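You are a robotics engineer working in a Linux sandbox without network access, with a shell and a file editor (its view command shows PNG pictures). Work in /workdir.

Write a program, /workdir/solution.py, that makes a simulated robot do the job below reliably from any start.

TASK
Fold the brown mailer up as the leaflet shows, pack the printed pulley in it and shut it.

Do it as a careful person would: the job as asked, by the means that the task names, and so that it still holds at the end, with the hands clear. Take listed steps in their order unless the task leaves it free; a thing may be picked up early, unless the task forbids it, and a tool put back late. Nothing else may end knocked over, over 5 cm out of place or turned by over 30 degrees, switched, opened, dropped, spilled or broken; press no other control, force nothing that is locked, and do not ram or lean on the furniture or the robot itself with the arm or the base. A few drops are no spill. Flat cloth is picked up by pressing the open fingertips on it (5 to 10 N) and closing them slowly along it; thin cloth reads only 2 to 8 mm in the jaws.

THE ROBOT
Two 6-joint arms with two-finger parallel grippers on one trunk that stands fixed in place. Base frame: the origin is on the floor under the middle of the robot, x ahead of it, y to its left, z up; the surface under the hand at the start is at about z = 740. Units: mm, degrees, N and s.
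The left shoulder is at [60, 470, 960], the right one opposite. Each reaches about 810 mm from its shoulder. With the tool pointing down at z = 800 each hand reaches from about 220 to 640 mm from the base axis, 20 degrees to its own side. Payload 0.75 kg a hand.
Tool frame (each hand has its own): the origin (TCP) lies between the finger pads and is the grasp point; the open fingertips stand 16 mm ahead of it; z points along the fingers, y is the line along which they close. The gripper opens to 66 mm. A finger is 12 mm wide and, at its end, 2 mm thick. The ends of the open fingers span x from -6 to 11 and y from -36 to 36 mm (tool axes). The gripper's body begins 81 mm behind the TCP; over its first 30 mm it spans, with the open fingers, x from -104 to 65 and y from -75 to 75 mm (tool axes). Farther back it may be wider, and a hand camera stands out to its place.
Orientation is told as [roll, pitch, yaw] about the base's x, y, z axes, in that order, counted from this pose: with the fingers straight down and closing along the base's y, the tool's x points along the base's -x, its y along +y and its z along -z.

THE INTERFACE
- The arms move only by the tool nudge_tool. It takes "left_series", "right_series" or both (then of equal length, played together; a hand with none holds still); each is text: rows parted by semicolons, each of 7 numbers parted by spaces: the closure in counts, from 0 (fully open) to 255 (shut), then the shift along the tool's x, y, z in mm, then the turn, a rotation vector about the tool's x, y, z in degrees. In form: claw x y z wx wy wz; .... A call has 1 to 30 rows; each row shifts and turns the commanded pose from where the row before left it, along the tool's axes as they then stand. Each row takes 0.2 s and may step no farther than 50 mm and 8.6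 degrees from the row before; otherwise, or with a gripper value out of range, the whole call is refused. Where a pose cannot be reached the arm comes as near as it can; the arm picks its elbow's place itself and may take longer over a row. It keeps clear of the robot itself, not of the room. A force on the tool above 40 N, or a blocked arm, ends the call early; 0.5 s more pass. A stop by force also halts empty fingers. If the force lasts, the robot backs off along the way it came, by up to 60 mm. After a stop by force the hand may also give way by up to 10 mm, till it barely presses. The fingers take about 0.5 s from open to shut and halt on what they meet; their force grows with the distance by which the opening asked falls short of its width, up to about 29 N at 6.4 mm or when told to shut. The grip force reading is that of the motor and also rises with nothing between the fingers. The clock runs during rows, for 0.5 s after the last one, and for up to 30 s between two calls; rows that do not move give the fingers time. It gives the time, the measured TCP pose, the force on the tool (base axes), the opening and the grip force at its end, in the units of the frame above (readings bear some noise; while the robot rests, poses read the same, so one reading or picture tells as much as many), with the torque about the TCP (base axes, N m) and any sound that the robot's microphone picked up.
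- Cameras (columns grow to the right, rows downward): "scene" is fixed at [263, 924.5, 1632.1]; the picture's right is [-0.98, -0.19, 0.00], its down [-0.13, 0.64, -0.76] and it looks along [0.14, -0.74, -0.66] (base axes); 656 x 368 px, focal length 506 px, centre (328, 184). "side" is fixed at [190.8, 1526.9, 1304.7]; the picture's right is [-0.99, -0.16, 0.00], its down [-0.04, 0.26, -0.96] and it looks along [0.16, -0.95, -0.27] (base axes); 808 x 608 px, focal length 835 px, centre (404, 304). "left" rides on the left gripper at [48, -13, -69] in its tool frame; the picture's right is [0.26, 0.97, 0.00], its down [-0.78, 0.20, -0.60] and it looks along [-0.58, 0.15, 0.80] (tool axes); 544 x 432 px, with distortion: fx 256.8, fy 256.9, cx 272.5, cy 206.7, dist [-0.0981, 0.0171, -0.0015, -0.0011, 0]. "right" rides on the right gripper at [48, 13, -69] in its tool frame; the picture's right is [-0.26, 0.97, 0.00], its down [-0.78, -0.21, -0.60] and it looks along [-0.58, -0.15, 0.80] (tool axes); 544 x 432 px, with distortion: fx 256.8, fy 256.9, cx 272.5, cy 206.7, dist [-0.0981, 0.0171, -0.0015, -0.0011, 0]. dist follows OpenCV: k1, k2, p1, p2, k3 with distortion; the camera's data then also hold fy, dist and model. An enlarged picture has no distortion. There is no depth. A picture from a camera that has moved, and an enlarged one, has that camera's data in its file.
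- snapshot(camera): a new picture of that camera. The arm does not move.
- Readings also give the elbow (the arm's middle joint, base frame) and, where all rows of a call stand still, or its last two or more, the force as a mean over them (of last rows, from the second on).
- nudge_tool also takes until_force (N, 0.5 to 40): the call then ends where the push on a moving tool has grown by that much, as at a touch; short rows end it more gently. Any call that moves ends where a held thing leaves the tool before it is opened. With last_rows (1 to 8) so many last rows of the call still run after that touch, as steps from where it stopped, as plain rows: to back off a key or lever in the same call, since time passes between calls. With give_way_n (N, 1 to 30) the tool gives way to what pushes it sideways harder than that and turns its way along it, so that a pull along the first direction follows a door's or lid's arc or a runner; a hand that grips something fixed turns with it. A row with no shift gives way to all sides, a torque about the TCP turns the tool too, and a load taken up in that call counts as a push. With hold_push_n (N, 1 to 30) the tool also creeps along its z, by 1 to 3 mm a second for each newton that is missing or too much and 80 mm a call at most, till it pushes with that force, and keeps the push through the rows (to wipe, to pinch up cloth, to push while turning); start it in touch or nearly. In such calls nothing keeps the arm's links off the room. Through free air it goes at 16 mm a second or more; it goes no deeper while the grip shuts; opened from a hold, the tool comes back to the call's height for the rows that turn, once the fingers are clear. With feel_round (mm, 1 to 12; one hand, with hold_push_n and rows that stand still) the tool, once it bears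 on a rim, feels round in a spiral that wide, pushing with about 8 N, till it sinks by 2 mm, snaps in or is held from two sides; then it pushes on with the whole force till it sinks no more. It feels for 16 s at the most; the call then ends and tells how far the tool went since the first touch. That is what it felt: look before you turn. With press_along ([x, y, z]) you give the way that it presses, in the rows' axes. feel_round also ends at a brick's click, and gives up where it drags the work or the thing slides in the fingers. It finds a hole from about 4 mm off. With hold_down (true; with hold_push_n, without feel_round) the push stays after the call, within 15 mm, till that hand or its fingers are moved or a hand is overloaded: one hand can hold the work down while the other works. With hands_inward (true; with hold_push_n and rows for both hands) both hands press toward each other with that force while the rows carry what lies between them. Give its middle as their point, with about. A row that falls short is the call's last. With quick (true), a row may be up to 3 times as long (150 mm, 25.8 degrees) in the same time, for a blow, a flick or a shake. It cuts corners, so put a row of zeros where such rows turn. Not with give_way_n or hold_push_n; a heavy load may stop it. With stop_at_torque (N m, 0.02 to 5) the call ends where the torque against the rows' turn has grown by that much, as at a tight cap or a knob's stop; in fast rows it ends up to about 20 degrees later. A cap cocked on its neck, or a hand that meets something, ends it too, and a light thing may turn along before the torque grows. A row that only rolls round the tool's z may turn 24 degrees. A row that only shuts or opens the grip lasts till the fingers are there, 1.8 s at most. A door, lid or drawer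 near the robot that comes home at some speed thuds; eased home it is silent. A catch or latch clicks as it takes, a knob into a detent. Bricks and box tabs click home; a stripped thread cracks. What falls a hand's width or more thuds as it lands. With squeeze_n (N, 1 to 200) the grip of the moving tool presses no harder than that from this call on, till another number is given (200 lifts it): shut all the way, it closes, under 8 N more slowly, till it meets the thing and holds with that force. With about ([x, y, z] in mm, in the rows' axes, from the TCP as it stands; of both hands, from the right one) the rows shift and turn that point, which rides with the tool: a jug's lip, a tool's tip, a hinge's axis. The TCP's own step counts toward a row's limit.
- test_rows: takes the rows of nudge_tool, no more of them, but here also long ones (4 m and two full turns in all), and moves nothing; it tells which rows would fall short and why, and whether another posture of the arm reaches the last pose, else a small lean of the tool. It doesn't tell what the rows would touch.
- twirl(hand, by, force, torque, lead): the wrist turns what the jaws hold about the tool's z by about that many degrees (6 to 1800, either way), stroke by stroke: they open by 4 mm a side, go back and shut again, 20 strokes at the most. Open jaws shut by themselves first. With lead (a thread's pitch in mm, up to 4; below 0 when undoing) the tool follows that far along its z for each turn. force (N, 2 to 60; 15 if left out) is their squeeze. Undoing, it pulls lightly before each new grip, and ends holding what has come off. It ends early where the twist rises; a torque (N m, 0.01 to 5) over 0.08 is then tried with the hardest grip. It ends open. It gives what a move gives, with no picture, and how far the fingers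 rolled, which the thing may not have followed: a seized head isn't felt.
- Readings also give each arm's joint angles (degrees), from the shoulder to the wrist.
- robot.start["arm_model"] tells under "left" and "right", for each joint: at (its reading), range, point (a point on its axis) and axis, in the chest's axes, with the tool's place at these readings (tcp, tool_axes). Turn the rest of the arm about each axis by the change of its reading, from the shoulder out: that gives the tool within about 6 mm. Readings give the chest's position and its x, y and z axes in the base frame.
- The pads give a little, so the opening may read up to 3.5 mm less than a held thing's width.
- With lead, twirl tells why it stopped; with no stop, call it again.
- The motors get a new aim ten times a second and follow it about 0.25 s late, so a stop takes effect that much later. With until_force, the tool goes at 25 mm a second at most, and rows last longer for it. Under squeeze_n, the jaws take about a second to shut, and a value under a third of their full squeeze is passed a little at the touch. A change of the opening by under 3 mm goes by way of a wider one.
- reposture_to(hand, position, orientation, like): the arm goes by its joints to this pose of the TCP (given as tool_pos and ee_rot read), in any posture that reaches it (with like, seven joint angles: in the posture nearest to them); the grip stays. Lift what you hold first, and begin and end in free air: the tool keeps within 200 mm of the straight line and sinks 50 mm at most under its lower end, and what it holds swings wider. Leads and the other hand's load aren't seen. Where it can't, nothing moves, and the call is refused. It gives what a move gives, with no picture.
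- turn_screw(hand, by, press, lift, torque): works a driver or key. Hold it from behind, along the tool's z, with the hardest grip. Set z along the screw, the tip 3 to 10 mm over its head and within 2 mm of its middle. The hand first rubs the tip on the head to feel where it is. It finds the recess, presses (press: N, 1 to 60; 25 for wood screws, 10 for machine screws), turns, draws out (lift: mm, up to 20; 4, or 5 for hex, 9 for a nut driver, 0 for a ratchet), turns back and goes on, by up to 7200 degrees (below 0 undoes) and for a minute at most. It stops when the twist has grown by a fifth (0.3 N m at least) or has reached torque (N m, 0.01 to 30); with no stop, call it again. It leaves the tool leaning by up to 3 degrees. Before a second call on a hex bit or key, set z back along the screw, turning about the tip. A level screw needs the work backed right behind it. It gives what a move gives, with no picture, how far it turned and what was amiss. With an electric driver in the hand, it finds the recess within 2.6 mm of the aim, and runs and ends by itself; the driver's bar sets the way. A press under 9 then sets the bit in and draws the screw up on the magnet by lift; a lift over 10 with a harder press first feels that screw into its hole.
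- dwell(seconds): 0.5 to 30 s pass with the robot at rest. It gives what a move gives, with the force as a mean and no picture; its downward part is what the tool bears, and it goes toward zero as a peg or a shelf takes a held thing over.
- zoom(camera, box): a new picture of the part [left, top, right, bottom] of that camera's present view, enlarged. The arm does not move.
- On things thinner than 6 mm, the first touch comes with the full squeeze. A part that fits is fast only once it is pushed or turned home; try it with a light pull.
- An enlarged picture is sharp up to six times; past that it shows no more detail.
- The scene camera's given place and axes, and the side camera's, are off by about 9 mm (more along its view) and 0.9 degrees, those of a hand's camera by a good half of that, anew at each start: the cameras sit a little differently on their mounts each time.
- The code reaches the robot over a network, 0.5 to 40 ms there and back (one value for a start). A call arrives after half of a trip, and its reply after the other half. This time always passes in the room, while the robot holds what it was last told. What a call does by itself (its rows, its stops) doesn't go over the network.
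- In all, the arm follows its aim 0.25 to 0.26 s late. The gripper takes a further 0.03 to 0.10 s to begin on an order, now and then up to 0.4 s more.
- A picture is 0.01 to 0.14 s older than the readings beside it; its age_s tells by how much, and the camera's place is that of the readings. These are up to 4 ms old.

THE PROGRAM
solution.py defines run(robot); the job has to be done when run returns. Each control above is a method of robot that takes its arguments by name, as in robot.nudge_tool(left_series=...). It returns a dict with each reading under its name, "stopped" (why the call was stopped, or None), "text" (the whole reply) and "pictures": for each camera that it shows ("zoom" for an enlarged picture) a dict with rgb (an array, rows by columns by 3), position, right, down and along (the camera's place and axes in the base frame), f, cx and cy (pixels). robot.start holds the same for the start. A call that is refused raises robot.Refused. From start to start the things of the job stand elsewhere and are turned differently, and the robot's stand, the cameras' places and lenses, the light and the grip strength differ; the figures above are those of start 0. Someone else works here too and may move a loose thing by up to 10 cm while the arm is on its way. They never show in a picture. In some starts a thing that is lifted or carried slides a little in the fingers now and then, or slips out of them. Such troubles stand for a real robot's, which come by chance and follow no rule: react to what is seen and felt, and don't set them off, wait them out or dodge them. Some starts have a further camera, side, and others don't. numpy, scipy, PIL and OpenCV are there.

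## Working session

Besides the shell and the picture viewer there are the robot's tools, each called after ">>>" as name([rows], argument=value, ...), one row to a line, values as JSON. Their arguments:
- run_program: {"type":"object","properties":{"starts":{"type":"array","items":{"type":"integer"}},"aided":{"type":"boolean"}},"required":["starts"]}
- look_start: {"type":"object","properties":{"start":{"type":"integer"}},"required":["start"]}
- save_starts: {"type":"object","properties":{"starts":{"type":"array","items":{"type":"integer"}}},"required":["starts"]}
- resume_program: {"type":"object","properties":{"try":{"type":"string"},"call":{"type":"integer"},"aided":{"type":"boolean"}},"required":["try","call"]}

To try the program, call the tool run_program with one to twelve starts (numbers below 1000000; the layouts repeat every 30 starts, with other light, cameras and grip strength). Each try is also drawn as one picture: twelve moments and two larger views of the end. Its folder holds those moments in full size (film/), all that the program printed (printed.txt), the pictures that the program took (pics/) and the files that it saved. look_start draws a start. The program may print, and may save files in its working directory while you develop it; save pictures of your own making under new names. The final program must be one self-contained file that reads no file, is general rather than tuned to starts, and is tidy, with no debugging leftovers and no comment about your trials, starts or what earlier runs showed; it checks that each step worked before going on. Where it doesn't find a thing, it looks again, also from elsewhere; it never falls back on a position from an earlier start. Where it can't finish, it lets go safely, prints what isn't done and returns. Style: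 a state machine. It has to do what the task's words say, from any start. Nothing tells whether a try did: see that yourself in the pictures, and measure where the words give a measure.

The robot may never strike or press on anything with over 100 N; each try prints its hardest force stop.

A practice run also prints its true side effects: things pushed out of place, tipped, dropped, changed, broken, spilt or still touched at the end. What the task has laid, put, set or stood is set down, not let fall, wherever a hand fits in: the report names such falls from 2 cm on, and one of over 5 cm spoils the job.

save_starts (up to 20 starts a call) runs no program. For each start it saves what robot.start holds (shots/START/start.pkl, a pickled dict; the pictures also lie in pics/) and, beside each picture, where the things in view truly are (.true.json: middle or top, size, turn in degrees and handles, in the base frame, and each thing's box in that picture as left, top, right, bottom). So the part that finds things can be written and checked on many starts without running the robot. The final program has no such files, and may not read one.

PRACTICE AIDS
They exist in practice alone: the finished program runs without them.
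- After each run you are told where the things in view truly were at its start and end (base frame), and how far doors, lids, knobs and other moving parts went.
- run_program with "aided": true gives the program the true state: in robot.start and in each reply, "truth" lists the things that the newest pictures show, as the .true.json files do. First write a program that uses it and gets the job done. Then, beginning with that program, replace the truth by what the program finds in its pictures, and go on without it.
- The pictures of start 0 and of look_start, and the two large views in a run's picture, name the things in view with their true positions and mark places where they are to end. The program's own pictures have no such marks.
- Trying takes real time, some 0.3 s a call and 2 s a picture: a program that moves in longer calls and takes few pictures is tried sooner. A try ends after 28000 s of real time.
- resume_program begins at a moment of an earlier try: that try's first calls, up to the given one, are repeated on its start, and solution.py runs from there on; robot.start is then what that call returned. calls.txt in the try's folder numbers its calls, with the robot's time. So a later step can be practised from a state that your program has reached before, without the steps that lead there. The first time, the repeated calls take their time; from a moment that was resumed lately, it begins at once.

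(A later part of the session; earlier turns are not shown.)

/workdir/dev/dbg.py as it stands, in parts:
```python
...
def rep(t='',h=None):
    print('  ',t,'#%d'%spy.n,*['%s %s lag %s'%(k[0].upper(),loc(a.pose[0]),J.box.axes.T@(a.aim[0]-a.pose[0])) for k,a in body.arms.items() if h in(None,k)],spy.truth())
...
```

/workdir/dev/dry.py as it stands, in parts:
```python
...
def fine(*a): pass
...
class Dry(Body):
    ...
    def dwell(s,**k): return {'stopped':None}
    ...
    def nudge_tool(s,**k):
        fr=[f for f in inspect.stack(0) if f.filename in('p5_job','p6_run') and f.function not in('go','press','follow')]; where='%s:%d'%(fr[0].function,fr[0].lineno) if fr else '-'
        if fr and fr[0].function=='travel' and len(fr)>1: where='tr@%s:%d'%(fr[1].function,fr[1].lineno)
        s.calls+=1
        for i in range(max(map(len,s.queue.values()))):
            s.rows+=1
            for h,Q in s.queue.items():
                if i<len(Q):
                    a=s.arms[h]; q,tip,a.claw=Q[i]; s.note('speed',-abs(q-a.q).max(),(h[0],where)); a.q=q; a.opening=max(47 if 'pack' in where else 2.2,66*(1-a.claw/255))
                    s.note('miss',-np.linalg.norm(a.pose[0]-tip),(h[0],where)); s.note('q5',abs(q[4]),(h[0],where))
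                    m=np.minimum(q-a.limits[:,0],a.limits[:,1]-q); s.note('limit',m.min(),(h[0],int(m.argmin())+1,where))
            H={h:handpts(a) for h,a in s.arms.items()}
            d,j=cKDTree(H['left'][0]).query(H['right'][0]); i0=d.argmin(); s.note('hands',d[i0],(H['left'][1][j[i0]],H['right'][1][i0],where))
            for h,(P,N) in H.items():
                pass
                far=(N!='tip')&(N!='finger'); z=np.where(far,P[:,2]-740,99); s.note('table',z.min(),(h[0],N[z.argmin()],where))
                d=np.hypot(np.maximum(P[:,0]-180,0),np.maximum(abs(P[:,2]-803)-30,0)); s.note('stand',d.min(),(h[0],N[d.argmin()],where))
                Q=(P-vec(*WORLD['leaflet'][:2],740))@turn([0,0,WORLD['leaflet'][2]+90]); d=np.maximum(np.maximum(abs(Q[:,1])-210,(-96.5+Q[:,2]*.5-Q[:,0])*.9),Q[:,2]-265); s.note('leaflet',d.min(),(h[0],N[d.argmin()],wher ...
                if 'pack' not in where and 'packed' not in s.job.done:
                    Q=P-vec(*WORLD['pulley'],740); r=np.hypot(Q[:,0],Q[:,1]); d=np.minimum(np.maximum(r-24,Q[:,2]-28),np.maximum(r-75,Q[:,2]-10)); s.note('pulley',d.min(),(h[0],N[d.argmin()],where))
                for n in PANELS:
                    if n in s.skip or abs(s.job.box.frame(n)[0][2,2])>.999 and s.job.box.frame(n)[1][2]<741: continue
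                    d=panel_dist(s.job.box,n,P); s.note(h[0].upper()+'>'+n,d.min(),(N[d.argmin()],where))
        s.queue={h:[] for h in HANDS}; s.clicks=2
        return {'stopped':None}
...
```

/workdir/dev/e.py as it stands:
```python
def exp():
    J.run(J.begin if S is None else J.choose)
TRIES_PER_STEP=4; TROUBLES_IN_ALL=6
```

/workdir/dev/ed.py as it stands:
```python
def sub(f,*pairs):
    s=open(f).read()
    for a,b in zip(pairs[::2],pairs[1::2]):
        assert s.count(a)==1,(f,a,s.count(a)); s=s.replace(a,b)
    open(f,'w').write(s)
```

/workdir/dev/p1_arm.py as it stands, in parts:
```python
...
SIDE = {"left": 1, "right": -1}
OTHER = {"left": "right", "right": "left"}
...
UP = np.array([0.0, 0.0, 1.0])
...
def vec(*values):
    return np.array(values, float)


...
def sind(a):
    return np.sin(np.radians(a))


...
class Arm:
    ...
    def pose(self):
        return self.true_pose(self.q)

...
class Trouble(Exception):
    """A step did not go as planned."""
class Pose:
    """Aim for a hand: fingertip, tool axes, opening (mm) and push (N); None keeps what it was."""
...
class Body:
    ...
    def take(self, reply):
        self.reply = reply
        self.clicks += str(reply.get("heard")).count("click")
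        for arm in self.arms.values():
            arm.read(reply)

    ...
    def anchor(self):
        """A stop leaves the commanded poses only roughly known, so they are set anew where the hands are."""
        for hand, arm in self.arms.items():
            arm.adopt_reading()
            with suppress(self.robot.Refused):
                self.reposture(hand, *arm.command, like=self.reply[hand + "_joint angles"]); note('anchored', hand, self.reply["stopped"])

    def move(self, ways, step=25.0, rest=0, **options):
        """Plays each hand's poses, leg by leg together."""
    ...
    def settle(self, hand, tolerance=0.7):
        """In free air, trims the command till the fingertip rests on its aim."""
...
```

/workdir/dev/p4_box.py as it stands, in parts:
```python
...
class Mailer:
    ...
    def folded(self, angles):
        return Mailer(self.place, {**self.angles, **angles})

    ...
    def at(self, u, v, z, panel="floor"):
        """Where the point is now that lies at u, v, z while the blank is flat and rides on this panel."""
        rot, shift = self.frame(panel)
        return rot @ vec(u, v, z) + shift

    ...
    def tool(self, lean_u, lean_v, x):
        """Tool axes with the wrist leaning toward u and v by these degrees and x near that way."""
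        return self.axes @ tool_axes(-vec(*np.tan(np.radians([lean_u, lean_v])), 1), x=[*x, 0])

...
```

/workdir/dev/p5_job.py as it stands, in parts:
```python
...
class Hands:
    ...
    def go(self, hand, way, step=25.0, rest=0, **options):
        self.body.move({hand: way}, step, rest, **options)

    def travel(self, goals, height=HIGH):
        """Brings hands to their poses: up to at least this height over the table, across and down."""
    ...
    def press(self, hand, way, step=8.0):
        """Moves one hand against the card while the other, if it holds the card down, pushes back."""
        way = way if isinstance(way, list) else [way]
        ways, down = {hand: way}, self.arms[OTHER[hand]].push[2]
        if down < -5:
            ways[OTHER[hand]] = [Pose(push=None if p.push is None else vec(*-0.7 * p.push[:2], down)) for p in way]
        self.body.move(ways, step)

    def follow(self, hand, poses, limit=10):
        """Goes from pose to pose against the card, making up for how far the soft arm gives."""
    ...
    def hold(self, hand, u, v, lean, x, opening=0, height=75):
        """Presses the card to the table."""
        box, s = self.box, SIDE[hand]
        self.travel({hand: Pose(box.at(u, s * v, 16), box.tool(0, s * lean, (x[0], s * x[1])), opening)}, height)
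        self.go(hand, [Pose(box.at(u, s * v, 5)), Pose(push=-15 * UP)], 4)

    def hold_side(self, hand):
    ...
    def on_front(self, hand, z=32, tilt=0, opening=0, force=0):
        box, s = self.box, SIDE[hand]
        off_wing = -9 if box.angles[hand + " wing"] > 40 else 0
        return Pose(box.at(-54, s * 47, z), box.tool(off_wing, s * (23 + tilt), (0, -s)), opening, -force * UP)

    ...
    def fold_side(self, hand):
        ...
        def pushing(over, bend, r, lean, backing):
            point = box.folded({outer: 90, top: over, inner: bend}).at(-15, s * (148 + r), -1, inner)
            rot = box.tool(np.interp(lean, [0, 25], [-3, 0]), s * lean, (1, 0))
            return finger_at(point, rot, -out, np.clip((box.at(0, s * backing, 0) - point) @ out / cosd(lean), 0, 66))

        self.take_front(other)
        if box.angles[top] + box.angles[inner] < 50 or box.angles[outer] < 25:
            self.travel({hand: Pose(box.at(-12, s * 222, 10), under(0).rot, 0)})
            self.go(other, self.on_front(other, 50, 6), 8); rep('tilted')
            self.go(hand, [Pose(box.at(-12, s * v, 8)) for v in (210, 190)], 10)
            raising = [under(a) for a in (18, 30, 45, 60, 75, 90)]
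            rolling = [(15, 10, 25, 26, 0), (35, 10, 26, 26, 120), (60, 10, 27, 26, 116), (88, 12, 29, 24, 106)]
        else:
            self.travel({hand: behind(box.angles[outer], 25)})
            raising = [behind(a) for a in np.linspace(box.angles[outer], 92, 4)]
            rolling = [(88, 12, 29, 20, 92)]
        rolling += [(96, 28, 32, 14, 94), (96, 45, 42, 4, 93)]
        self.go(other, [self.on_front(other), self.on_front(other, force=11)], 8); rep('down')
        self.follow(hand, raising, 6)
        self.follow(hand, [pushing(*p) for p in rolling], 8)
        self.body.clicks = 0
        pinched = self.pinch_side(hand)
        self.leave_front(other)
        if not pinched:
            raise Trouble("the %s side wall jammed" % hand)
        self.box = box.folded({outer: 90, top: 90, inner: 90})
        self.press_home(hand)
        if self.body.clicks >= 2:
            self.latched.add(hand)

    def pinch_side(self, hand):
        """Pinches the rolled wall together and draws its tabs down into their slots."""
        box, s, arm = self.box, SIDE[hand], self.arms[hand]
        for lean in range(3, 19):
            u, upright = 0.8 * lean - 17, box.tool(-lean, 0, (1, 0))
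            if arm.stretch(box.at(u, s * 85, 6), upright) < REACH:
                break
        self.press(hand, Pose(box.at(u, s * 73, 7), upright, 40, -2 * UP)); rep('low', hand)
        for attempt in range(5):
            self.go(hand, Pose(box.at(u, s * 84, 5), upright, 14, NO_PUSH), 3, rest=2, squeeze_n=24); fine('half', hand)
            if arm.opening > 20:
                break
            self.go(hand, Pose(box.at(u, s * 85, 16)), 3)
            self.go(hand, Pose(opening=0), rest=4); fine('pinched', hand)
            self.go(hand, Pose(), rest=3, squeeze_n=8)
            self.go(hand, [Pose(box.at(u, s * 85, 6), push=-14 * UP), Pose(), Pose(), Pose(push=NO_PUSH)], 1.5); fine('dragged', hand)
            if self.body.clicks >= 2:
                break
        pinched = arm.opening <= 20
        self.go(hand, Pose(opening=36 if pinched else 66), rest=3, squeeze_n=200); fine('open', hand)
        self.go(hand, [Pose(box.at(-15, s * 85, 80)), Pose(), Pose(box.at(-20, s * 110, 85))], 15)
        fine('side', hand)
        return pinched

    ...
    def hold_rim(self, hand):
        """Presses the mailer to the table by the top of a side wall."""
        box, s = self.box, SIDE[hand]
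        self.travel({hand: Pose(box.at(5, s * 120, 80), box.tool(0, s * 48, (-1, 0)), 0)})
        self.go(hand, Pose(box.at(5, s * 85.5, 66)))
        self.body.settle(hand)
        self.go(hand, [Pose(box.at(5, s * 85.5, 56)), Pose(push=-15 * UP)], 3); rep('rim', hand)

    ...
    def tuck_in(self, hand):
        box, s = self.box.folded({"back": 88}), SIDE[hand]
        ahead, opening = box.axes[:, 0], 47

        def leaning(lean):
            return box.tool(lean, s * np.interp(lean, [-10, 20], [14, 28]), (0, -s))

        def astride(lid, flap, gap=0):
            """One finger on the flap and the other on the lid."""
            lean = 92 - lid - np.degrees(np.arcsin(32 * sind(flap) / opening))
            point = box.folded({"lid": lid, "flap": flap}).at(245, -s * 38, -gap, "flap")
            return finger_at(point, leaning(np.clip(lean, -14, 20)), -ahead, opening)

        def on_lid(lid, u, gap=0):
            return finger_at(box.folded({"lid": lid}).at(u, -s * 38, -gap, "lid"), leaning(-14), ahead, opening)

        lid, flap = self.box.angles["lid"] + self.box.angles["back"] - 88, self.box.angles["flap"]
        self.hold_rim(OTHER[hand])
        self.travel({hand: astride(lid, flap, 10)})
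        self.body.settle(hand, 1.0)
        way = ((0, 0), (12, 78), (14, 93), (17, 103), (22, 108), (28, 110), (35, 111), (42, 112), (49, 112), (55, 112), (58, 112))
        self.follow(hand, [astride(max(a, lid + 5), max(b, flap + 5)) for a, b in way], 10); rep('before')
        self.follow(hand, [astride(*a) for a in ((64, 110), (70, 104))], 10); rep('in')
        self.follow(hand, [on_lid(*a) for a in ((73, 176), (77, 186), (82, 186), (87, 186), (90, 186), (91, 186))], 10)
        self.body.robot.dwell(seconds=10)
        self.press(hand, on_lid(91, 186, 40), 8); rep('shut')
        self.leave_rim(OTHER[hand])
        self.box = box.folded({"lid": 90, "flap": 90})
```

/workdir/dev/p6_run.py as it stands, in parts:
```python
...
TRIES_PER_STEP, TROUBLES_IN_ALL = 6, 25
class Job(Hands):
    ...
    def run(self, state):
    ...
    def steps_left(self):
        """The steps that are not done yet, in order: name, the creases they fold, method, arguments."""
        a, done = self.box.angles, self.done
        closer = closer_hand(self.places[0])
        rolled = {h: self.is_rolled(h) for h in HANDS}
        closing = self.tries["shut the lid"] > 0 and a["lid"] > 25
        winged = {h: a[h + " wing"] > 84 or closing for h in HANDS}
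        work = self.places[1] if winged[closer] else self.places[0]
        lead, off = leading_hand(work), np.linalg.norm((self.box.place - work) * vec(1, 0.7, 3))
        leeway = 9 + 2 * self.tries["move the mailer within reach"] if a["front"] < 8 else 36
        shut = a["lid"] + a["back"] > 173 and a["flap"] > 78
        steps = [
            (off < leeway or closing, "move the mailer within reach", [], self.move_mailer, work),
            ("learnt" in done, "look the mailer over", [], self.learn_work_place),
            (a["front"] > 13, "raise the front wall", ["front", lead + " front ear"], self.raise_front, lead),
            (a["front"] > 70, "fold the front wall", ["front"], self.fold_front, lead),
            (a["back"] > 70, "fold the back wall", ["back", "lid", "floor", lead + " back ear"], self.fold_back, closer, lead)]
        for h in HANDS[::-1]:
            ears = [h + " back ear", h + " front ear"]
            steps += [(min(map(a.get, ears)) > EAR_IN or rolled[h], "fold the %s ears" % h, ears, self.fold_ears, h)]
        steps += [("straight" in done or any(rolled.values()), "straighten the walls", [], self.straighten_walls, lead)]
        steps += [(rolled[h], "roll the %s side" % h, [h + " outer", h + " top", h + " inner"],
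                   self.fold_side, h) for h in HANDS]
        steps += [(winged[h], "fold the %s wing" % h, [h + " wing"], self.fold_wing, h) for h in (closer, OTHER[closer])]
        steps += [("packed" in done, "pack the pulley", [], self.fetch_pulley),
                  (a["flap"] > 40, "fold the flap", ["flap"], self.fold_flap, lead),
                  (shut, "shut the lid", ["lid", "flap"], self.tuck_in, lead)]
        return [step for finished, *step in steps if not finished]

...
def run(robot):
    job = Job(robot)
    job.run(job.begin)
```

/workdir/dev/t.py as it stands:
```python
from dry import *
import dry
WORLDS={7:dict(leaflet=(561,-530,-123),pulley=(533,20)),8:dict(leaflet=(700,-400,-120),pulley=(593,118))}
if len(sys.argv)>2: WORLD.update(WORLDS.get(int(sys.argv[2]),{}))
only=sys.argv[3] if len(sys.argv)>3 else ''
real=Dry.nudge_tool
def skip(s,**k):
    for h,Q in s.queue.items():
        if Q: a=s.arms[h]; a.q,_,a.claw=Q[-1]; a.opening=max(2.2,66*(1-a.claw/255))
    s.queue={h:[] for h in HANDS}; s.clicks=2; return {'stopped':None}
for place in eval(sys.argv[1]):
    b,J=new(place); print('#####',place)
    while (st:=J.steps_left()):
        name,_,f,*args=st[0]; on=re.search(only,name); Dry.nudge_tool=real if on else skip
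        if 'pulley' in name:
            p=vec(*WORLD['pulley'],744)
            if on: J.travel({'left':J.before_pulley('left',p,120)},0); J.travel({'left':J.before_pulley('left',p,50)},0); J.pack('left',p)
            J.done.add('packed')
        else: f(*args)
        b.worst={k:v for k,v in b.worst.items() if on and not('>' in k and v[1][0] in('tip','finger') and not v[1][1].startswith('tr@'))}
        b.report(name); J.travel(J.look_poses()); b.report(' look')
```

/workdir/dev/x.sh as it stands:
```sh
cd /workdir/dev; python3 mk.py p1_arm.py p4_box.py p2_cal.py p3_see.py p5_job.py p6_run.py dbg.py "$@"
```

```bash
cd /workdir/dev; python3 - <<'E'
from ed import sub
sub('p5_job.py','''        way = way if isinstance(way, list) else [way]
        ways, down = {hand: way}, self.arms[OTHER[hand]].push[2]
        if down < -5:
            ways[OTHER[hand]] = [Pose(push=None if p.push is None else vec(*-0.7 * p.push[:2], down)) for p in way]
        self.body.move(ways, step)
''','''        way, holder = way if isinstance(way, list) else [way], self.arms[OTHER[hand]]
        ways, down = {hand: way}, holder.push[2]
        if down < -5:
            ways[holder.name] = [Pose(push=None if p.push is None else vec(*-0.7 * p.push[:2], down)) for p in way]
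        self.body.move(ways, step)
        if down < -5 and holder.pose[0][2] < holder.aim[0][2] - 12:
            raise Trouble("the hand that held the mailer slid off")
''','''        self.go(hand, Pose(box.at(5, s * 85.5, 66)))
        self.body.settle(hand)
        self.go(hand, [Pose(box.at(5, s * 85.5, 56)), Pose(push=-15 * UP)], 3)''','''        self.go(hand, Pose(box.at(5, s * 84.5, 66)))
        self.body.settle(hand)
        self.go(hand, [Pose(box.at(5, s * 84.5, 56)), Pose(push=-15 * UP)], 3)''',
'''            point = box.folded({"lid": lid, "flap": flap}).at(245, -s * 38, -gap, "flap")
''','''            point = box.folded({"lid": lid, "flap": flap}).at(np.interp(lid, [58, 70], [245, 240]), -s * 38, -gap, "flap")
''','''        self.travel({hand: astride(lid, flap, 10)})
        self.body.settle(hand, 1.0)
        way = ((0, 0), (12, 78), (14, 93), (17, 103), (22, 108), (28, 110), (35, 111), (42, 112), (49, 112), (55, 112), (58, 112))
        self.follow(hand, [astride(max(a, lid + 5), max(b, flap + 5)) for a, b in way], 10); rep('before')
        self.follow(hand, [astride(*a) for a in ((64, 110), (70, 104))], 10); rep('in')
        self.follow(hand, [on_lid(*a) for a in ((73, 176), (77, 186), (82, 186), (87, 186), (90, 186), (91, 186))], 10)
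        self.body.robot.dwell(seconds=10)
        self.press(hand, on_lid(91, 186, 40), 8); rep('shut')
''','''        self.travel({hand: astride(lid, flap, 10) if lid < 66 else on_lid(lid, 186, 15)})
        self.body.settle(hand, 1.0)
        if lid < 66:
            way = ((0, 0), (12, 78), (14, 93), (17, 103), (22, 108), (28, 110), (35, 111), (42, 112), (49, 112), (55, 112), (58, 112))
            self.follow(hand, [astride(max(a, lid + 5), max(b, flap + 5)) for a, b in way]); rep('before')
            self.follow(hand, [astride(64, 110), astride(70, 104), on_lid(73, 176)]); rep('in')
        self.follow(hand, [on_lid(a, 186) for a in (77, 82, 87, 90, 92, 93)])
        self.body.robot.dwell(seconds=10)
        if self.arms[hand].pose[0][2] < on_lid(87, 186).tip[2]:
            self.latched.add("lid")
        self.press(hand, on_lid(91, 186, 40), 8); rep('shut')
''','''            self.go(other, self.on_front(other, 50, 6), 8); rep('tilted')
            self.go(hand, [Pose(box.at(-12, s * v, 8)) for v in (210, 190)], 10)
''','''            self.go(other, self.on_front(other, tilt=13), 8); rep('tilted')
            self.go(hand, [Pose(box.at(-12, s * v, 7)) for v in (210, 190)], 10)
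''','''        box, s = self.box, SIDE[hand]
        off_wing = -9 if box.angles[hand + " wing"] > 40 else 0
        return Pose(box.at(-54, s * 47, z), box.tool(off_wing, s * (23 + tilt), (0, -s)), opening, -force * UP)
''','''        """The grip on the front wall; with a tilt it lifts the front and the far side off the table."""
        box, s = self.box, SIDE[hand]
        off_wing = -9 if box.angles[hand + " wing"] > 40 else 0
        rot = box.tool(off_wing + tilt / 2, s * (23 + tilt / 2), (0, -s))
        return Pose(box.at(tilt / 2 - 54, s * 47, z + 108 * sind(tilt)), rot, opening, -force * UP)
''','''            self.go(hand, Pose(opening=0), rest=4); fine('pinched', hand)
''','''            self.go(hand, Pose(opening=0), rest=4); fine('pinched', hand)
            if arm.opening < 5:
                break
''','pinched = arm.opening <= 20','pinched = 5 <= arm.opening <= 20','"the %s side wall jammed"','"the %s side wall did not roll in"')
sub('p6_run.py','''        shut = a["lid"] + a["back"] > 173 and a["flap"] > 78
''','''        shut = a["lid"] + a["back"] > 173 and a["flap"] > 75 and ("lid" in self.latched or self.tries["shut the lid"] > 1)
''')
E
cat > e1.py <<'E'
def exp():
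    body.reply=spy.dwell(seconds=0.5); body.take(body.reply); body.anchor()
    J.run(J.choose)
TRIES_PER_STEP=4; TROUBLES_IN_ALL=4
E
sh x.sh e1.py ../runs/055_start47/cp_406.pkl
```

```text
resume at call 406
```

```bash
cd /workdir/dev; python3 t.py "[(364,-20,-5)]" 0 'roll|shut' 2>&1 | cut -c1-420; python3 t.py "[(362,-170,-4)]" 7 'roll' 2>&1 | cut -c1-420
```

```text
##### (364, -20, -5)
Traceback (most recent call last):
  File "/workdir/dev/t.py", line 19, in <module>
    else: f(*args)
          ~^^^^^^^
  File "p5_job", line 326, in fold_side
dry.Trouble: the left side wall did not roll in
##### (362, -170, -4)
Traceback (most recent call last):
  File "/workdir/dev/t.py", line 19, in <module>
    else: f(*args)
          ~^^^^^^^
  File "p5_job", line 326, in fold_side
dry.Trouble: the left side wall did not roll in
```

```bash
cd /workdir/dev; sed -i "s/a.opening=max(47 if 'pack' in where else 2.2,/a.opening=max(47 if 'pack' in where else 5.5,/" dry.py; sed -i 's/max(2.2,66/max(5.5,66/' t.py; python3 - <<'E'
from ed import sub
sub('t.py',"else: f(*args)","else: J.tries[name]+=1; f(*args)")
E
python3 t.py "[(364,-20,-5)]" 0 'roll|shut' 2>&1 | cut -c1-420; python3 t.py "[(362,-170,-4)]" 7 'roll' 2>&1 | cut -c1-420
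```

```text
##### (364, -20, -5)
shut the lid | leanl -14 [479]
##### (362, -170, -4)
```

```bash
cd /workdir/dev; sed -n 479p p5_job.py; sh x.sh e.py; mkdir -p old/v58; cp p*.py old/v58
```

```text
        self.travel({hand: astride(lid, flap, 10) if lid < 66 else on_lid(lid, 186, 15)})
```

>>> run_program(starts=[60,63,64,65,66,72,75,76,77,97], aided=true)

```text
start 60: the program ran to its end; ended at 933 s after 451 calls; force stops 0; side effects: none; picture: runs/058_start60/film.png
truly, at the start (base frame, mm): brown mailer middle [392.0, -29.0, 741.0], turned -110.0 degrees; printed pulley middle [548.0, 286.0, 756.0], turned 83.0 degrees; brown mailer inside top [396.0, -30.0, 743.0], turned -110.0 degrees; brown mailer left front ear middle [355.0, 100.0, 741.0], turned to -0.0 degrees (shut 90.0, open 0.0); brown mailer left inner wall middle [452.0, 135.0, 741.0], turned to 0.0 degrees (shut 90.0, open 0.0); brown mailer left wall top middle [442.0, 107.0, 741.0], turned to 0.0 degrees (shut 90.0, open 0.0); brown mailer right outer wall middle [352.0, -137.0, 741.0], turned to -0.0 degrees (shut 90.0, open 0.0); brown mailer right front ear middle [280.0, -103.0, 741.0], turned to -0.0 degrees (shut 90.0, open 0.0); brown mailer left outer wall middle [432.0, 79.0, 741.0], turned to -0.0 degrees (shut 90.0, open 0.0); brown mailer right wall top middle [342.0, -165.0, 741.0], turned to 0.0 degrees (shut 90.0, open 0.0); brown mailer right inner wall middle [331.0, -192.0, 741.0], turned to 0.0 degrees (shut 90.0, open 0.0); brown mailer front wall middle [317.0, -1.0, 741.0], turned to 0.0 degrees (shut 90.0, open 0.0); brown mailer right back ear middle [429.0, -158.0, 741.0], turned to 0.0 degrees (shut 90.0, open 0.0); brown mailer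 back wall middle [468.0, -57.0, 741.0], turned to -0.0 degrees (shut 90.0, open 0.0); order tray middle [548.0, 286.0, 745.0], turned 83.0 degrees; brown mailer left back ear middle [504.0, 46.0, 741.0], turned to 0.0 degrees (shut 90.0, open 0.0)
truly, at the end (base frame, mm): brown mailer middle [369.0, -26.0, 741.0], turned -96.0 degrees; printed pulley middle [378.0, -27.0, 755.0], turned 10.0 degrees; brown mailer inside top [373.0, -26.0, 743.0], turned -96.0 degrees; brown mailer right wall top middle [359.0, -111.0, 794.0], turned to 93.7 degrees (shut 90.0, open 0.0); brown mailer left wall top middle [378.0, 59.0, 795.0], turned to 87.0 degrees (shut 90.0, open 0.0); brown mailer right front ear middle [329.0, -107.0, 767.0], turned to 89.5 degrees (shut 90.0, open 0.0); brown mailer left front ear middle [347.0, 62.0, 767.0], turned to 89.5 degrees (shut 90.0, open 0.0); brown mailer right lid wing middle [360.0, -102.0, 773.0], turned to 92.2 degrees (shut 90.0, open 0.0); brown mailer right outer wall middle [359.0, -114.0, 768.0], turned to 89.5 degrees (shut 90.0, open 0.0); brown mailer left lid wing middle [377.0, 50.0, 773.0], turned to 92.2 degrees (shut 90.0, open 0.0); brown mailer left outer wall middle [378.0, 62.0, 768.0], turned to 89.5 degrees (shut 90.0, open 0.0); brown mailer right inner wall middle [360.0, -107.0, 768.0], turned to 85.5 degrees (shut 90.0, open 0.0); brown mailer left inner wall middle [377.0, 55.0, 769.0], turned to 92.2 degrees (shut 90.0, open 0.0); brown mailer right back ear middle [389.0, -114.0, 766.0], turned to 89.5 degrees (shut 90.0, open 0.0); brown mailer left back ear middle [407.0, 55.0, 766.0], turned to 89.5 degrees (shut 90.0, open 0.0); brown mailer lid middle [369.0, -26.0, 792.0], turned to 91.1 degrees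 (shut 90.0, open 0.0)
truly, parts that move: brown mailer left front ear turns from 90 (shut) to 0 (open) degrees: -0 at the start, -22.7 to 145.5 on the way, 89.5 at the end; brown mailer left inner wall turns from 90 (shut) to 0 (open) degrees: 0 at the start, 0 to 111.5 on the way, 92.2 at the end; brown mailer left wall top turns from 90 (shut) to 0 (open) degrees: 0 at the start, -1 to 97.9 on the way, 87 at the end; brown mailer right outer wall turns from 90 (shut) to 0 (open) degrees: -0 at the start, -0.1 to 90.5 on the way, 89.5 at the end; brown mailer right front ear turns from 90 (shut) to 0 (open) degrees: -0 at the start, -21.6 to 148.9 on the way, 89.5 at the end; brown mailer left outer wall turns from 90 (shut) to 0 (open) degrees: -0 at the start, -2 to 90.5 on the way, 89.5 at the end; brown mailer right wall top turns from 90 (shut) to 0 (open) degrees: 0 at the start, -1 to 98.2 on the way, 93.7 at the end; brown mailer right inner wall turns from 90 (shut) to 0 (open) degrees: 0 at the start, 0 to 110.5 on the way, 85.5 at the end

start 63: the program ran to its end; ended at 1001 s after 482 calls; force stops 0; side effects: none; picture: runs/058_start63/film.png
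truly, at the start (base frame, mm): brown mailer middle [394.0, -90.0, 741.0], turned -95.0 degrees; printed pulley middle [688.0, 227.0, 756.0], turned 58.0 degrees; brown mailer inside top [398.0, -91.0, 743.0], turned -95.0 degrees; brown mailer front wall middle [314.0, -83.0, 741.0], turned to 0.0 degrees (shut 90.0, open 0.0); brown mailer right front ear middle [306.0, -192.0, 741.0], turned to -0.0 degrees (shut 90.0, open 0.0); brown mailer right outer wall middle [384.0, -205.0, 741.0], turned to -0.0 degrees (shut 90.0, open 0.0); brown mailer right wall top middle [382.0, -235.0, 741.0], turned to 0.0 degrees (shut 90.0, open 0.0); brown mailer left front ear middle [325.0, 24.0, 741.0], turned to -0.0 degrees (shut 90.0, open 0.0); brown mailer right inner wall middle [379.0, -264.0, 741.0], turned to 0.0 degrees (shut 90.0, open 0.0); brown mailer back wall middle [475.0, -97.0, 741.0], turned to -0.0 degrees (shut 90.0, open 0.0); brown mailer right back ear middle [464.0, -205.0, 741.0], turned to 0.0 degrees (shut 90.0, open 0.0); brown mailer left outer wall middle [404.0, 24.0, 741.0], turned to -0.0 degrees (shut 90.0, open 0.0); brown mailer left wall top middle [407.0, 54.0, 741.0], turned to 0.0 degrees (shut 90.0, open 0.0); brown mailer left back ear middle [482.0, 11.0, 741.0], turned to 0.0 degrees (shut 90.0, open 0.0); brown mailer left inner wall middle [409.0, 83.0, 741.0], turned to 0.0 degrees (shut 90.0, open 0.0); brown mailer lid middle [553.0, -104.0, 741.0], turned to -0.0 degrees (shut 90.0, open 0.0)
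truly, at the end (base frame, mm): brown mailer middle [367.0, -18.0, 742.0], turned -87.0 degrees; printed pulley middle [377.0, -18.0, 755.0], turned 80.0 degrees; brown mailer inside top [371.0, -17.0, 743.0], turned -87.0 degrees; brown mailer left wall top middle [362.0, 68.0, 795.0], turned to 86.8 degrees (shut 90.0, open 0.0); brown mailer right wall top middle [371.0, -103.0, 794.0], turned to 94.9 degrees (shut 90.0, open 0.0); brown mailer left lid wing middle [363.0, 58.0, 773.0], turned to 92.7 degrees (shut 90.0, open 0.0); brown mailer left outer wall middle [362.0, 71.0, 768.0], turned to 89.5 degrees (shut 90.0, open 0.0); brown mailer left front ear middle [331.0, 66.0, 767.0], turned to 89.5 degrees (shut 90.0, open 0.0); brown mailer left inner wall middle [363.0, 64.0, 769.0], turned to 92.4 degrees (shut 90.0, open 0.0); brown mailer right front ear middle [340.0, -104.0, 767.0], turned to 89.5 degrees (shut 90.0, open 0.0); brown mailer left back ear middle [392.0, 69.0, 766.0], turned to 89.5 degrees (shut 90.0, open 0.0); brown mailer right lid wing middle [370.0, -94.0, 773.0], turned to 92.1 degrees (shut 90.0, open 0.0); brown mailer right outer wall middle [371.0, -106.0, 768.0], turned to 89.5 degrees (shut 90.0, open 0.0); brown mailer right inner wall middle [371.0, -99.0, 768.0], turned to 85.2 degrees (shut 90.0, open 0.0); brown mailer lid middle [367.0, -18.0, 792.0], turned to 91.0 degrees (shut 90.0, open 0.0); brown mailer right back ear middle [401.0, -101.0, 766.0], turned to 89.5 degrees (shut 90.0, open 0.0)
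truly, parts that move: brown mailer front wall turns from 90 (shut) to 0 (open) degrees: 0 at the start, 0 to 142 on the way, 89 at the end; brown mailer right front ear turns from 90 (shut) to 0 (open) degrees: -0 at the start, -16 to 151 on the way, 89.5 at the end; brown mailer right outer wall turns from 90 (shut) to 0 (open) degrees: -0 at the start, -0.2 to 90.5 on the way, 89.5 at the end; brown mailer right wall top turns from 90 (shut) to 0 (open) degrees: 0 at the start, -1 to 98.5 on the way, 94.9 at the end; brown mailer left front ear turns from 90 (shut) to 0 (open) degrees: -0 at the start, -18.1 to 146.4 on the way, 89.5 at the end; brown mailer right inner wall turns from 90 (shut) to 0 (open) degrees: 0 at the start, 0 to 109.7 on the way, 85.2 at the end; brown mailer back wall turns from 90 (shut) to 0 (open) degrees: -0 at the start, -0 to 91.5 on the way, 91.4 at the end; brown mailer right back ear turns from 90 (shut) to 0 (open) degrees: 0 at the start, -27.9 to 143.2 on the way, 89.5 at the end

start 64: the program ran to its end; ended at 965 s after 464 calls; force stops 0; side effects: none; picture: runs/058_start64/film.png
truly, at the start (base frame, mm): brown mailer middle [387.0, 31.0, 741.0], turned -68.0 degrees; printed pulley middle [435.0, 298.0, 756.0], turned 10.0 degrees; brown mailer inside top [391.0, 32.0, 743.0], turned -68.0 degrees; brown mailer right front ear middle [354.0, -100.0, 741.0], turned to -0.0 degrees (shut 90.0, open 0.0); brown mailer front wall middle [313.0, 1.0, 741.0], turned to 0.0 degrees (shut 90.0, open 0.0); brown mailer right outer wall middle [430.0, -76.0, 741.0], turned to -0.0 degrees (shut 90.0, open 0.0); brown mailer right wall top middle [441.0, -104.0, 741.0], turned to 0.0 degrees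 (shut 90.0, open 0.0); brown mailer right inner wall middle [452.0, -131.0, 741.0], turned to 0.0 degrees (shut 90.0, open 0.0); brown mailer right back ear middle [501.0, -41.0, 741.0], turned to 0.0 degrees (shut 90.0, open 0.0); brown mailer back wall middle [462.0, 61.0, 741.0], turned to -0.0 degrees (shut 90.0, open 0.0); brown mailer left front ear middle [274.0, 102.0, 741.0], turned to -0.0 degrees (shut 90.0, open 0.0); brown mailer left outer wall middle [345.0, 137.0, 741.0], turned to -0.0 degrees (shut 90.0, open 0.0); order tray middle [435.0, 298.0, 745.0], turned 10.0 degrees; brown mailer left wall top middle [334.0, 165.0, 741.0], turned to 0.0 degrees (shut 90.0, open 0.0); brown mailer left back ear middle [421.0, 161.0, 741.0], turned to 0.0 degrees (shut 90.0, open 0.0); brown mailer left inner wall middle [323.0, 192.0, 741.0], turned to 0.0 degrees (shut 90.0, open 0.0)
truly, at the end (base frame, mm): brown mailer middle [390.0, -20.0, 741.0], turned -95.0 degrees; printed pulley middle [396.0, -21.0, 755.0], turned -80.0 degrees; brown mailer inside top [394.0, -20.0, 743.0], turned -95.0 degrees; brown mailer left wall top middle [397.0, 65.0, 795.0], turned to 89.0 degrees (shut 90.0, open 0.0); brown mailer right wall top middle [383.0, -105.0, 794.0], turned to 93.5 degrees (shut 90.0, open 0.0); brown mailer left front ear middle [366.0, 68.0, 767.0], turned to 89.5 degrees (shut 90.0, open 0.0); brown mailer right front ear middle [352.0, -102.0, 767.0], turned to 89.5 degrees (shut 90.0, open 0.0); brown mailer left lid wing middle [396.0, 57.0, 773.0], turned to 91.4 degrees (shut 90.0, open 0.0); brown mailer left outer wall middle [397.0, 69.0, 768.0], turned to 89.5 degrees (shut 90.0, open 0.0); brown mailer left inner wall middle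 [396.0, 62.0, 769.0], turned to 90.2 degrees (shut 90.0, open 0.0); brown mailer right lid wing middle [384.0, -96.0, 773.0], turned to 91.8 degrees (shut 90.0, open 0.0); brown mailer right outer wall middle [383.0, -108.0, 768.0], turned to 89.5 degrees (shut 90.0, open 0.0); brown mailer right inner wall middle [383.0, -101.0, 768.0], turned to 85.7 degrees (shut 90.0, open 0.0); brown mailer left back ear middle [427.0, 63.0, 766.0], turned to 89.5 degrees (shut 90.0, open 0.0); brown mailer right back ear middle [413.0, -107.0, 766.0], turned to 89.5 degrees (shut 90.0, open 0.0); brown mailer lid middle [390.0, -20.0, 792.0], turned to 91.1 degrees (shut 90.0, open 0.0)
truly, parts that move: brown mailer right front ear turns from 90 (shut) to 0 (open) degrees: -0 at the start, -16.9 to 150.2 on the way, 89.5 at the end; brown mailer front wall turns from 90 (shut) to 0 (open) degrees: 0 at the start, 0 to 142.3 on the way, 88.9 at the end; brown mailer right outer wall turns from 90 (shut) to 0 (open) degrees: -0 at the start, -0.1 to 90.5 on the way, 89.5 at the end; brown mailer right wall top turns from 90 (shut) to 0 (open) degrees: 0 at the start, -1 to 98.2 on the way, 93.5 at the end; brown mailer right inner wall turns from 90 (shut) to 0 (open) degrees: 0 at the start, 0 to 109.8 on the way, 85.7 at the end; brown mailer right back ear turns from 90 (shut) to 0 (open) degrees: 0 at the start, -27.8 to 142.9 on the way, 89.5 at the end; brown mailer back wall turns from 90 (shut) to 0 (open) degrees: -0 at the start, -0 to 91.5 on the way, 91.4 at the end; brown mailer left front ear turns from 90 (shut) to 0 (open) degrees: -0 at the start, -18.7 to 151.8 on the way, 89.5 at the end

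start 65: the program ran to its end; ended at 987 s after 466 calls; force stops 0; side effects: none; picture: runs/058_start65/film.png
truly, at the start (base frame, mm): brown mailer middle [295.0, 33.0, 741.0], turned -87.0 degrees; printed pulley middle [517.0, 298.0, 756.0], turned -118.0 degrees; brown mailer inside top [299.0, 33.0, 743.0], turned -87.0 degrees; brown mailer right outer wall middle [302.0, -82.0, 741.0], turned to -0.0 degrees (shut 90.0, open 0.0); brown mailer right wall top middle [304.0, -111.0, 741.0], turned to 0.0 degrees (shut 90.0, open 0.0); brown mailer right front ear middle [223.0, -80.0, 741.0], turned to -0.0 degrees (shut 90.0, open 0.0); brown mailer right inner wall middle [306.0, -141.0, 741.0], turned to 0.0 degrees (shut 90.0, open 0.0); brown mailer right back ear middle [381.0, -70.0, 741.0], turned to 0.0 degrees (shut 90.0, open 0.0); brown mailer front wall middle [215.0, 28.0, 741.0], turned to 0.0 degrees (shut 90.0, open 0.0); order tray middle [517.0, 298.0, 745.0], turned -118.0 degrees; brown mailer back wall middle [376.0, 38.0, 741.0], turned to -0.0 degrees (shut 90.0, open 0.0); brown mailer right lid wing middle [461.0, -53.0, 741.0], turned to 0.0 degrees (shut 90.0, open 0.0); brown mailer lid middle [454.0, 43.0, 741.0], turned to -0.0 degrees (shut 90.0, open 0.0); brown mailer left outer wall middle [288.0, 148.0, 741.0], turned to -0.0 degrees (shut 90.0, open 0.0); brown mailer left front ear middle [210.0, 137.0, 741.0], turned to -0.0 degrees (shut 90.0, open 0.0); brown mailer left back ear middle [368.0, 146.0, 741.0], turned to 0.0 degrees (shut 90.0, open 0.0)
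truly, at the end (base frame, mm): brown mailer middle [371.0, -30.0, 741.0], turned -99.0 degrees; printed pulley middle [381.0, -30.0, 755.0], turned 153.0 degrees; brown mailer inside top [374.0, -31.0, 743.0], turned -99.0 degrees; brown mailer right wall top middle [357.0, -114.0, 794.0], turned to 93.1 degrees (shut 90.0, open 0.0); brown mailer left wall top middle [384.0, 54.0, 795.0], turned to 83.8 degrees (shut 90.0, open 0.0); brown mailer left front ear middle [354.0, 59.0, 767.0], turned to 89.5 degrees (shut 90.0, open 0.0); brown mailer right front ear middle [326.0, -109.0, 767.0], turned to 89.5 degrees (shut 90.0, open 0.0); brown mailer right outer wall middle [356.0, -117.0, 768.0], turned to 89.5 degrees (shut 90.0, open 0.0); brown mailer right lid wing middle [358.0, -105.0, 773.0], turned to 92.2 degrees (shut 90.0, open 0.0); brown mailer left lid wing middle [383.0, 45.0, 773.0], turned to 94.0 degrees (shut 90.0, open 0.0); brown mailer left outer wall middle [385.0, 57.0, 768.0], turned to 89.5 degrees (shut 90.0, open 0.0); brown mailer right inner wall middle [358.0, -110.0, 768.0], turned to 86.1 degrees (shut 90.0, open 0.0); brown mailer left inner wall middle [384.0, 50.0, 769.0], turned to 95.3 degrees (shut 90.0, open 0.0); brown mailer right back ear middle [386.0, -119.0, 766.0], turned to 89.5 degrees (shut 90.0, open 0.0); brown mailer left back ear middle [414.0, 49.0, 766.0], turned to 89.5 degrees (shut 90.0, open 0.0); brown mailer lid middle [371.0, -30.0, 792.0], turned to 91.1 degrees (shut 90.0, open 0.0)
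truly, parts that move: brown mailer right outer wall turns from 90 (shut) to 0 (open) degrees: -0 at the start, -0.1 to 90.5 on the way, 89.5 at the end; brown mailer right wall top turns from 90 (shut) to 0 (open) degrees: 0 at the start, -0.9 to 98.1 on the way, 93.1 at the end; brown mailer right front ear turns from 90 (shut) to 0 (open) degrees: -0 at the start, -13.3 to 146.9 on the way, 89.5 at the end; brown mailer right inner wall turns from 90 (shut) to 0 (open) degrees: 0 at the start, 0 to 108.6 on the way, 86.1 at the end; brown mailer right back ear turns from 90 (shut) to 0 (open) degrees: 0 at the start, -40 to 143.9 on the way, 89.5 at the end; brown mailer front wall turns from 90 (shut) to 0 (open) degrees: 0 at the start, 0 to 141.1 on the way, 89 at the end; brown mailer back wall turns from 90 (shut) to 0 (open) degrees: -0 at the start, -0 to 91.5 on the way, 91.4 at the end; brown mailer right lid wing turns from 90 (shut) to 0 (open) degrees: 0 at the start, -11.2 to 154.8 on the way, 92.2 at the end

start 66: the program ran to its end; ended at 946 s after 448 calls; force stops 0; side effects: none; picture: runs/058_start66/film.png
truly, at the start (base frame, mm): brown mailer middle [353.0, 70.0, 741.0], turned -122.0 degrees; printed pulley middle [520.0, 292.0, 756.0], turned -10.0 degrees; brown mailer inside top [356.0, 68.0, 743.0], turned -122.0 degrees; brown mailer right back ear middle [363.0, -64.0, 741.0], turned to 0.0 degrees (shut 90.0, open 0.0); brown mailer right outer wall middle [292.0, -28.0, 741.0], turned to -0.0 degrees (shut 90.0, open 0.0); brown mailer right wall top middle [276.0, -53.0, 741.0], turned to 0.0 degrees (shut 90.0, open 0.0); brown mailer back wall middle [422.0, 27.0, 741.0], turned to -0.0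 degrees (shut 90.0, open 0.0); brown mailer right inner wall middle [261.0, -78.0, 741.0], turned to 0.0 degrees (shut 90.0, open 0.0); brown mailer right lid wing middle [438.0, -97.0, 741.0], turned to 0.0 degrees (shut 90.0, open 0.0); brown mailer left front ear middle [343.0, 204.0, 741.0], turned to -0.0 degrees (shut 90.0, open 0.0); brown mailer right front ear middle [229.0, 20.0, 741.0], turned to -0.0 degrees (shut 90.0, open 0.0); brown mailer lid middle [488.0, -15.0, 741.0], turned to -0.0 degrees (shut 90.0, open 0.0); brown mailer left inner wall middle [445.0, 218.0, 741.0], turned to 0.0 degrees (shut 90.0, open 0.0); brown mailer left wall top middle [430.0, 193.0, 741.0], turned to 0.0 degrees (shut 90.0, open 0.0); brown mailer left outer wall middle [414.0, 167.0, 741.0], turned to -0.0 degrees (shut 90.0, open 0.0); brown mailer front wall middle [285.0, 112.0, 741.0], turned to 0.0 degrees (shut 90.0, open 0.0)
truly, at the end (base frame, mm): brown mailer middle [366.0, -19.0, 742.0], turned -93.0 degrees; printed pulley middle [374.0, -20.0, 755.0], turned -96.0 degrees; brown mailer inside top [370.0, -19.0, 743.0], turned -93.0 degrees; brown mailer left wall top middle [371.0, 67.0, 795.0], turned to 85.7 degrees (shut 90.0, open 0.0); brown mailer right wall top middle [362.0, -104.0, 794.0], turned to 94.9 degrees (shut 90.0, open 0.0); brown mailer left front ear middle [340.0, 68.0, 767.0], turned to 89.5 degrees (shut 90.0, open 0.0); brown mailer right front ear middle [331.0, -102.0, 767.0], turned to 89.5 degrees (shut 90.0, open 0.0); brown mailer left outer wall middle [371.0, 70.0, 768.0], turned to 89.5 degrees (shut 90.0, open 0.0); brown mailer left lid wing middle [370.0, 58.0, 773.0], turned to 92.2 degrees (shut 90.0, open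 0.0); brown mailer left inner wall middle [371.0, 63.0, 769.0], turned to 93.5 degrees (shut 90.0, open 0.0); brown mailer right lid wing middle [362.0, -95.0, 773.0], turned to 90.7 degrees (shut 90.0, open 0.0); brown mailer right outer wall middle [362.0, -107.0, 768.0], turned to 89.5 degrees (shut 90.0, open 0.0); brown mailer right inner wall middle [362.0, -100.0, 768.0], turned to 85.0 degrees (shut 90.0, open 0.0); brown mailer left back ear middle [401.0, 65.0, 766.0], turned to 89.5 degrees (shut 90.0, open 0.0); brown mailer right back ear middle [392.0, -105.0, 766.0], turned to 89.5 degrees (shut 90.0, open 0.0); brown mailer lid middle [367.0, -19.0, 792.0], turned to 91.1 degrees (shut 90.0, open 0.0)
truly, parts that move: brown mailer right back ear turns from 90 (shut) to 0 (open) degrees: 0 at the start, -23.4 to 143.9 on the way, 89.5 at the end; brown mailer right outer wall turns from 90 (shut) to 0 (open) degrees: -0 at the start, -0.1 to 90.5 on the way, 89.5 at the end; brown mailer right wall top turns from 90 (shut) to 0 (open) degrees: 0 at the start, -0.9 to 96.5 on the way, 94.9 at the end; brown mailer back wall turns from 90 (shut) to 0 (open) degrees: -0 at the start, -0 to 91.5 on the way, 91.4 at the end; brown mailer right inner wall turns from 90 (shut) to 0 (open) degrees: 0 at the start, 0 to 111 on the way, 85 at the end; brown mailer right lid wing turns from 90 (shut) to 0 (open) degrees: 0 at the start, -8.6 to 152.4 on the way, 90.7 at the end; brown mailer left front ear turns from 90 (shut) to 0 (open) degrees: -0 at the start, -17.3 to 149.1 on the way, 89.5 at the end; brown mailer right front ear turns from 90 (shut) to 0 (open) degrees: -0 at the start, -14.6 to 147.7 on the way, 89.5 at the end

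start 72: the program ran to its end; ended at 985 s after 481 calls; force stops 0; side effects: none; picture: runs/058_start72/film.png
truly, at the start (base frame, mm): brown mailer middle [352.0, 64.0, 741.0], turned -81.0 degrees; printed pulley middle [443.0, 292.0, 756.0], turned -129.0 degrees; brown mailer inside top [356.0, 65.0, 743.0], turned -81.0 degrees; order tray middle [443.0, 292.0, 745.0], turned -129.0 degrees; brown mailer left inner wall middle [325.0, 236.0, 741.0], turned to 0.0 degrees (shut 90.0, open 0.0); brown mailer left wall top middle [330.0, 207.0, 741.0], turned to 0.0 degrees (shut 90.0, open 0.0); brown mailer left back ear middle [413.0, 183.0, 741.0], turned to 0.0 degrees (shut 90.0, open 0.0); brown mailer left outer wall middle [334.0, 178.0, 741.0], turned to -0.0 degrees (shut 90.0, open 0.0); brown mailer left lid wing middle [496.0, 184.0, 741.0], turned to 0.0 degrees (shut 90.0, open 0.0); brown mailer right front ear middle [291.0, -55.0, 741.0], turned to -0.0 degrees (shut 90.0, open 0.0); brown mailer left front ear middle [257.0, 159.0, 741.0], turned to -0.0 degrees (shut 90.0, open 0.0); brown mailer right outer wall middle [370.0, -50.0, 741.0], turned to -0.0 degrees (shut 90.0, open 0.0); brown mailer front wall middle [273.0, 52.0, 741.0], turned to 0.0 degrees (shut 90.0, open 0.0); brown mailer right wall top middle [375.0, -79.0, 741.0], turned to 0.0 degrees (shut 90.0, open 0.0); brown mailer right inner wall middle [379.0, -108.0, 741.0], turned to 0.0 degrees (shut 90.0, open 0.0); brown mailer right back ear middle [447.0, -31.0, 741.0], turned to 0.0 degrees (shut 90.0, open 0.0)
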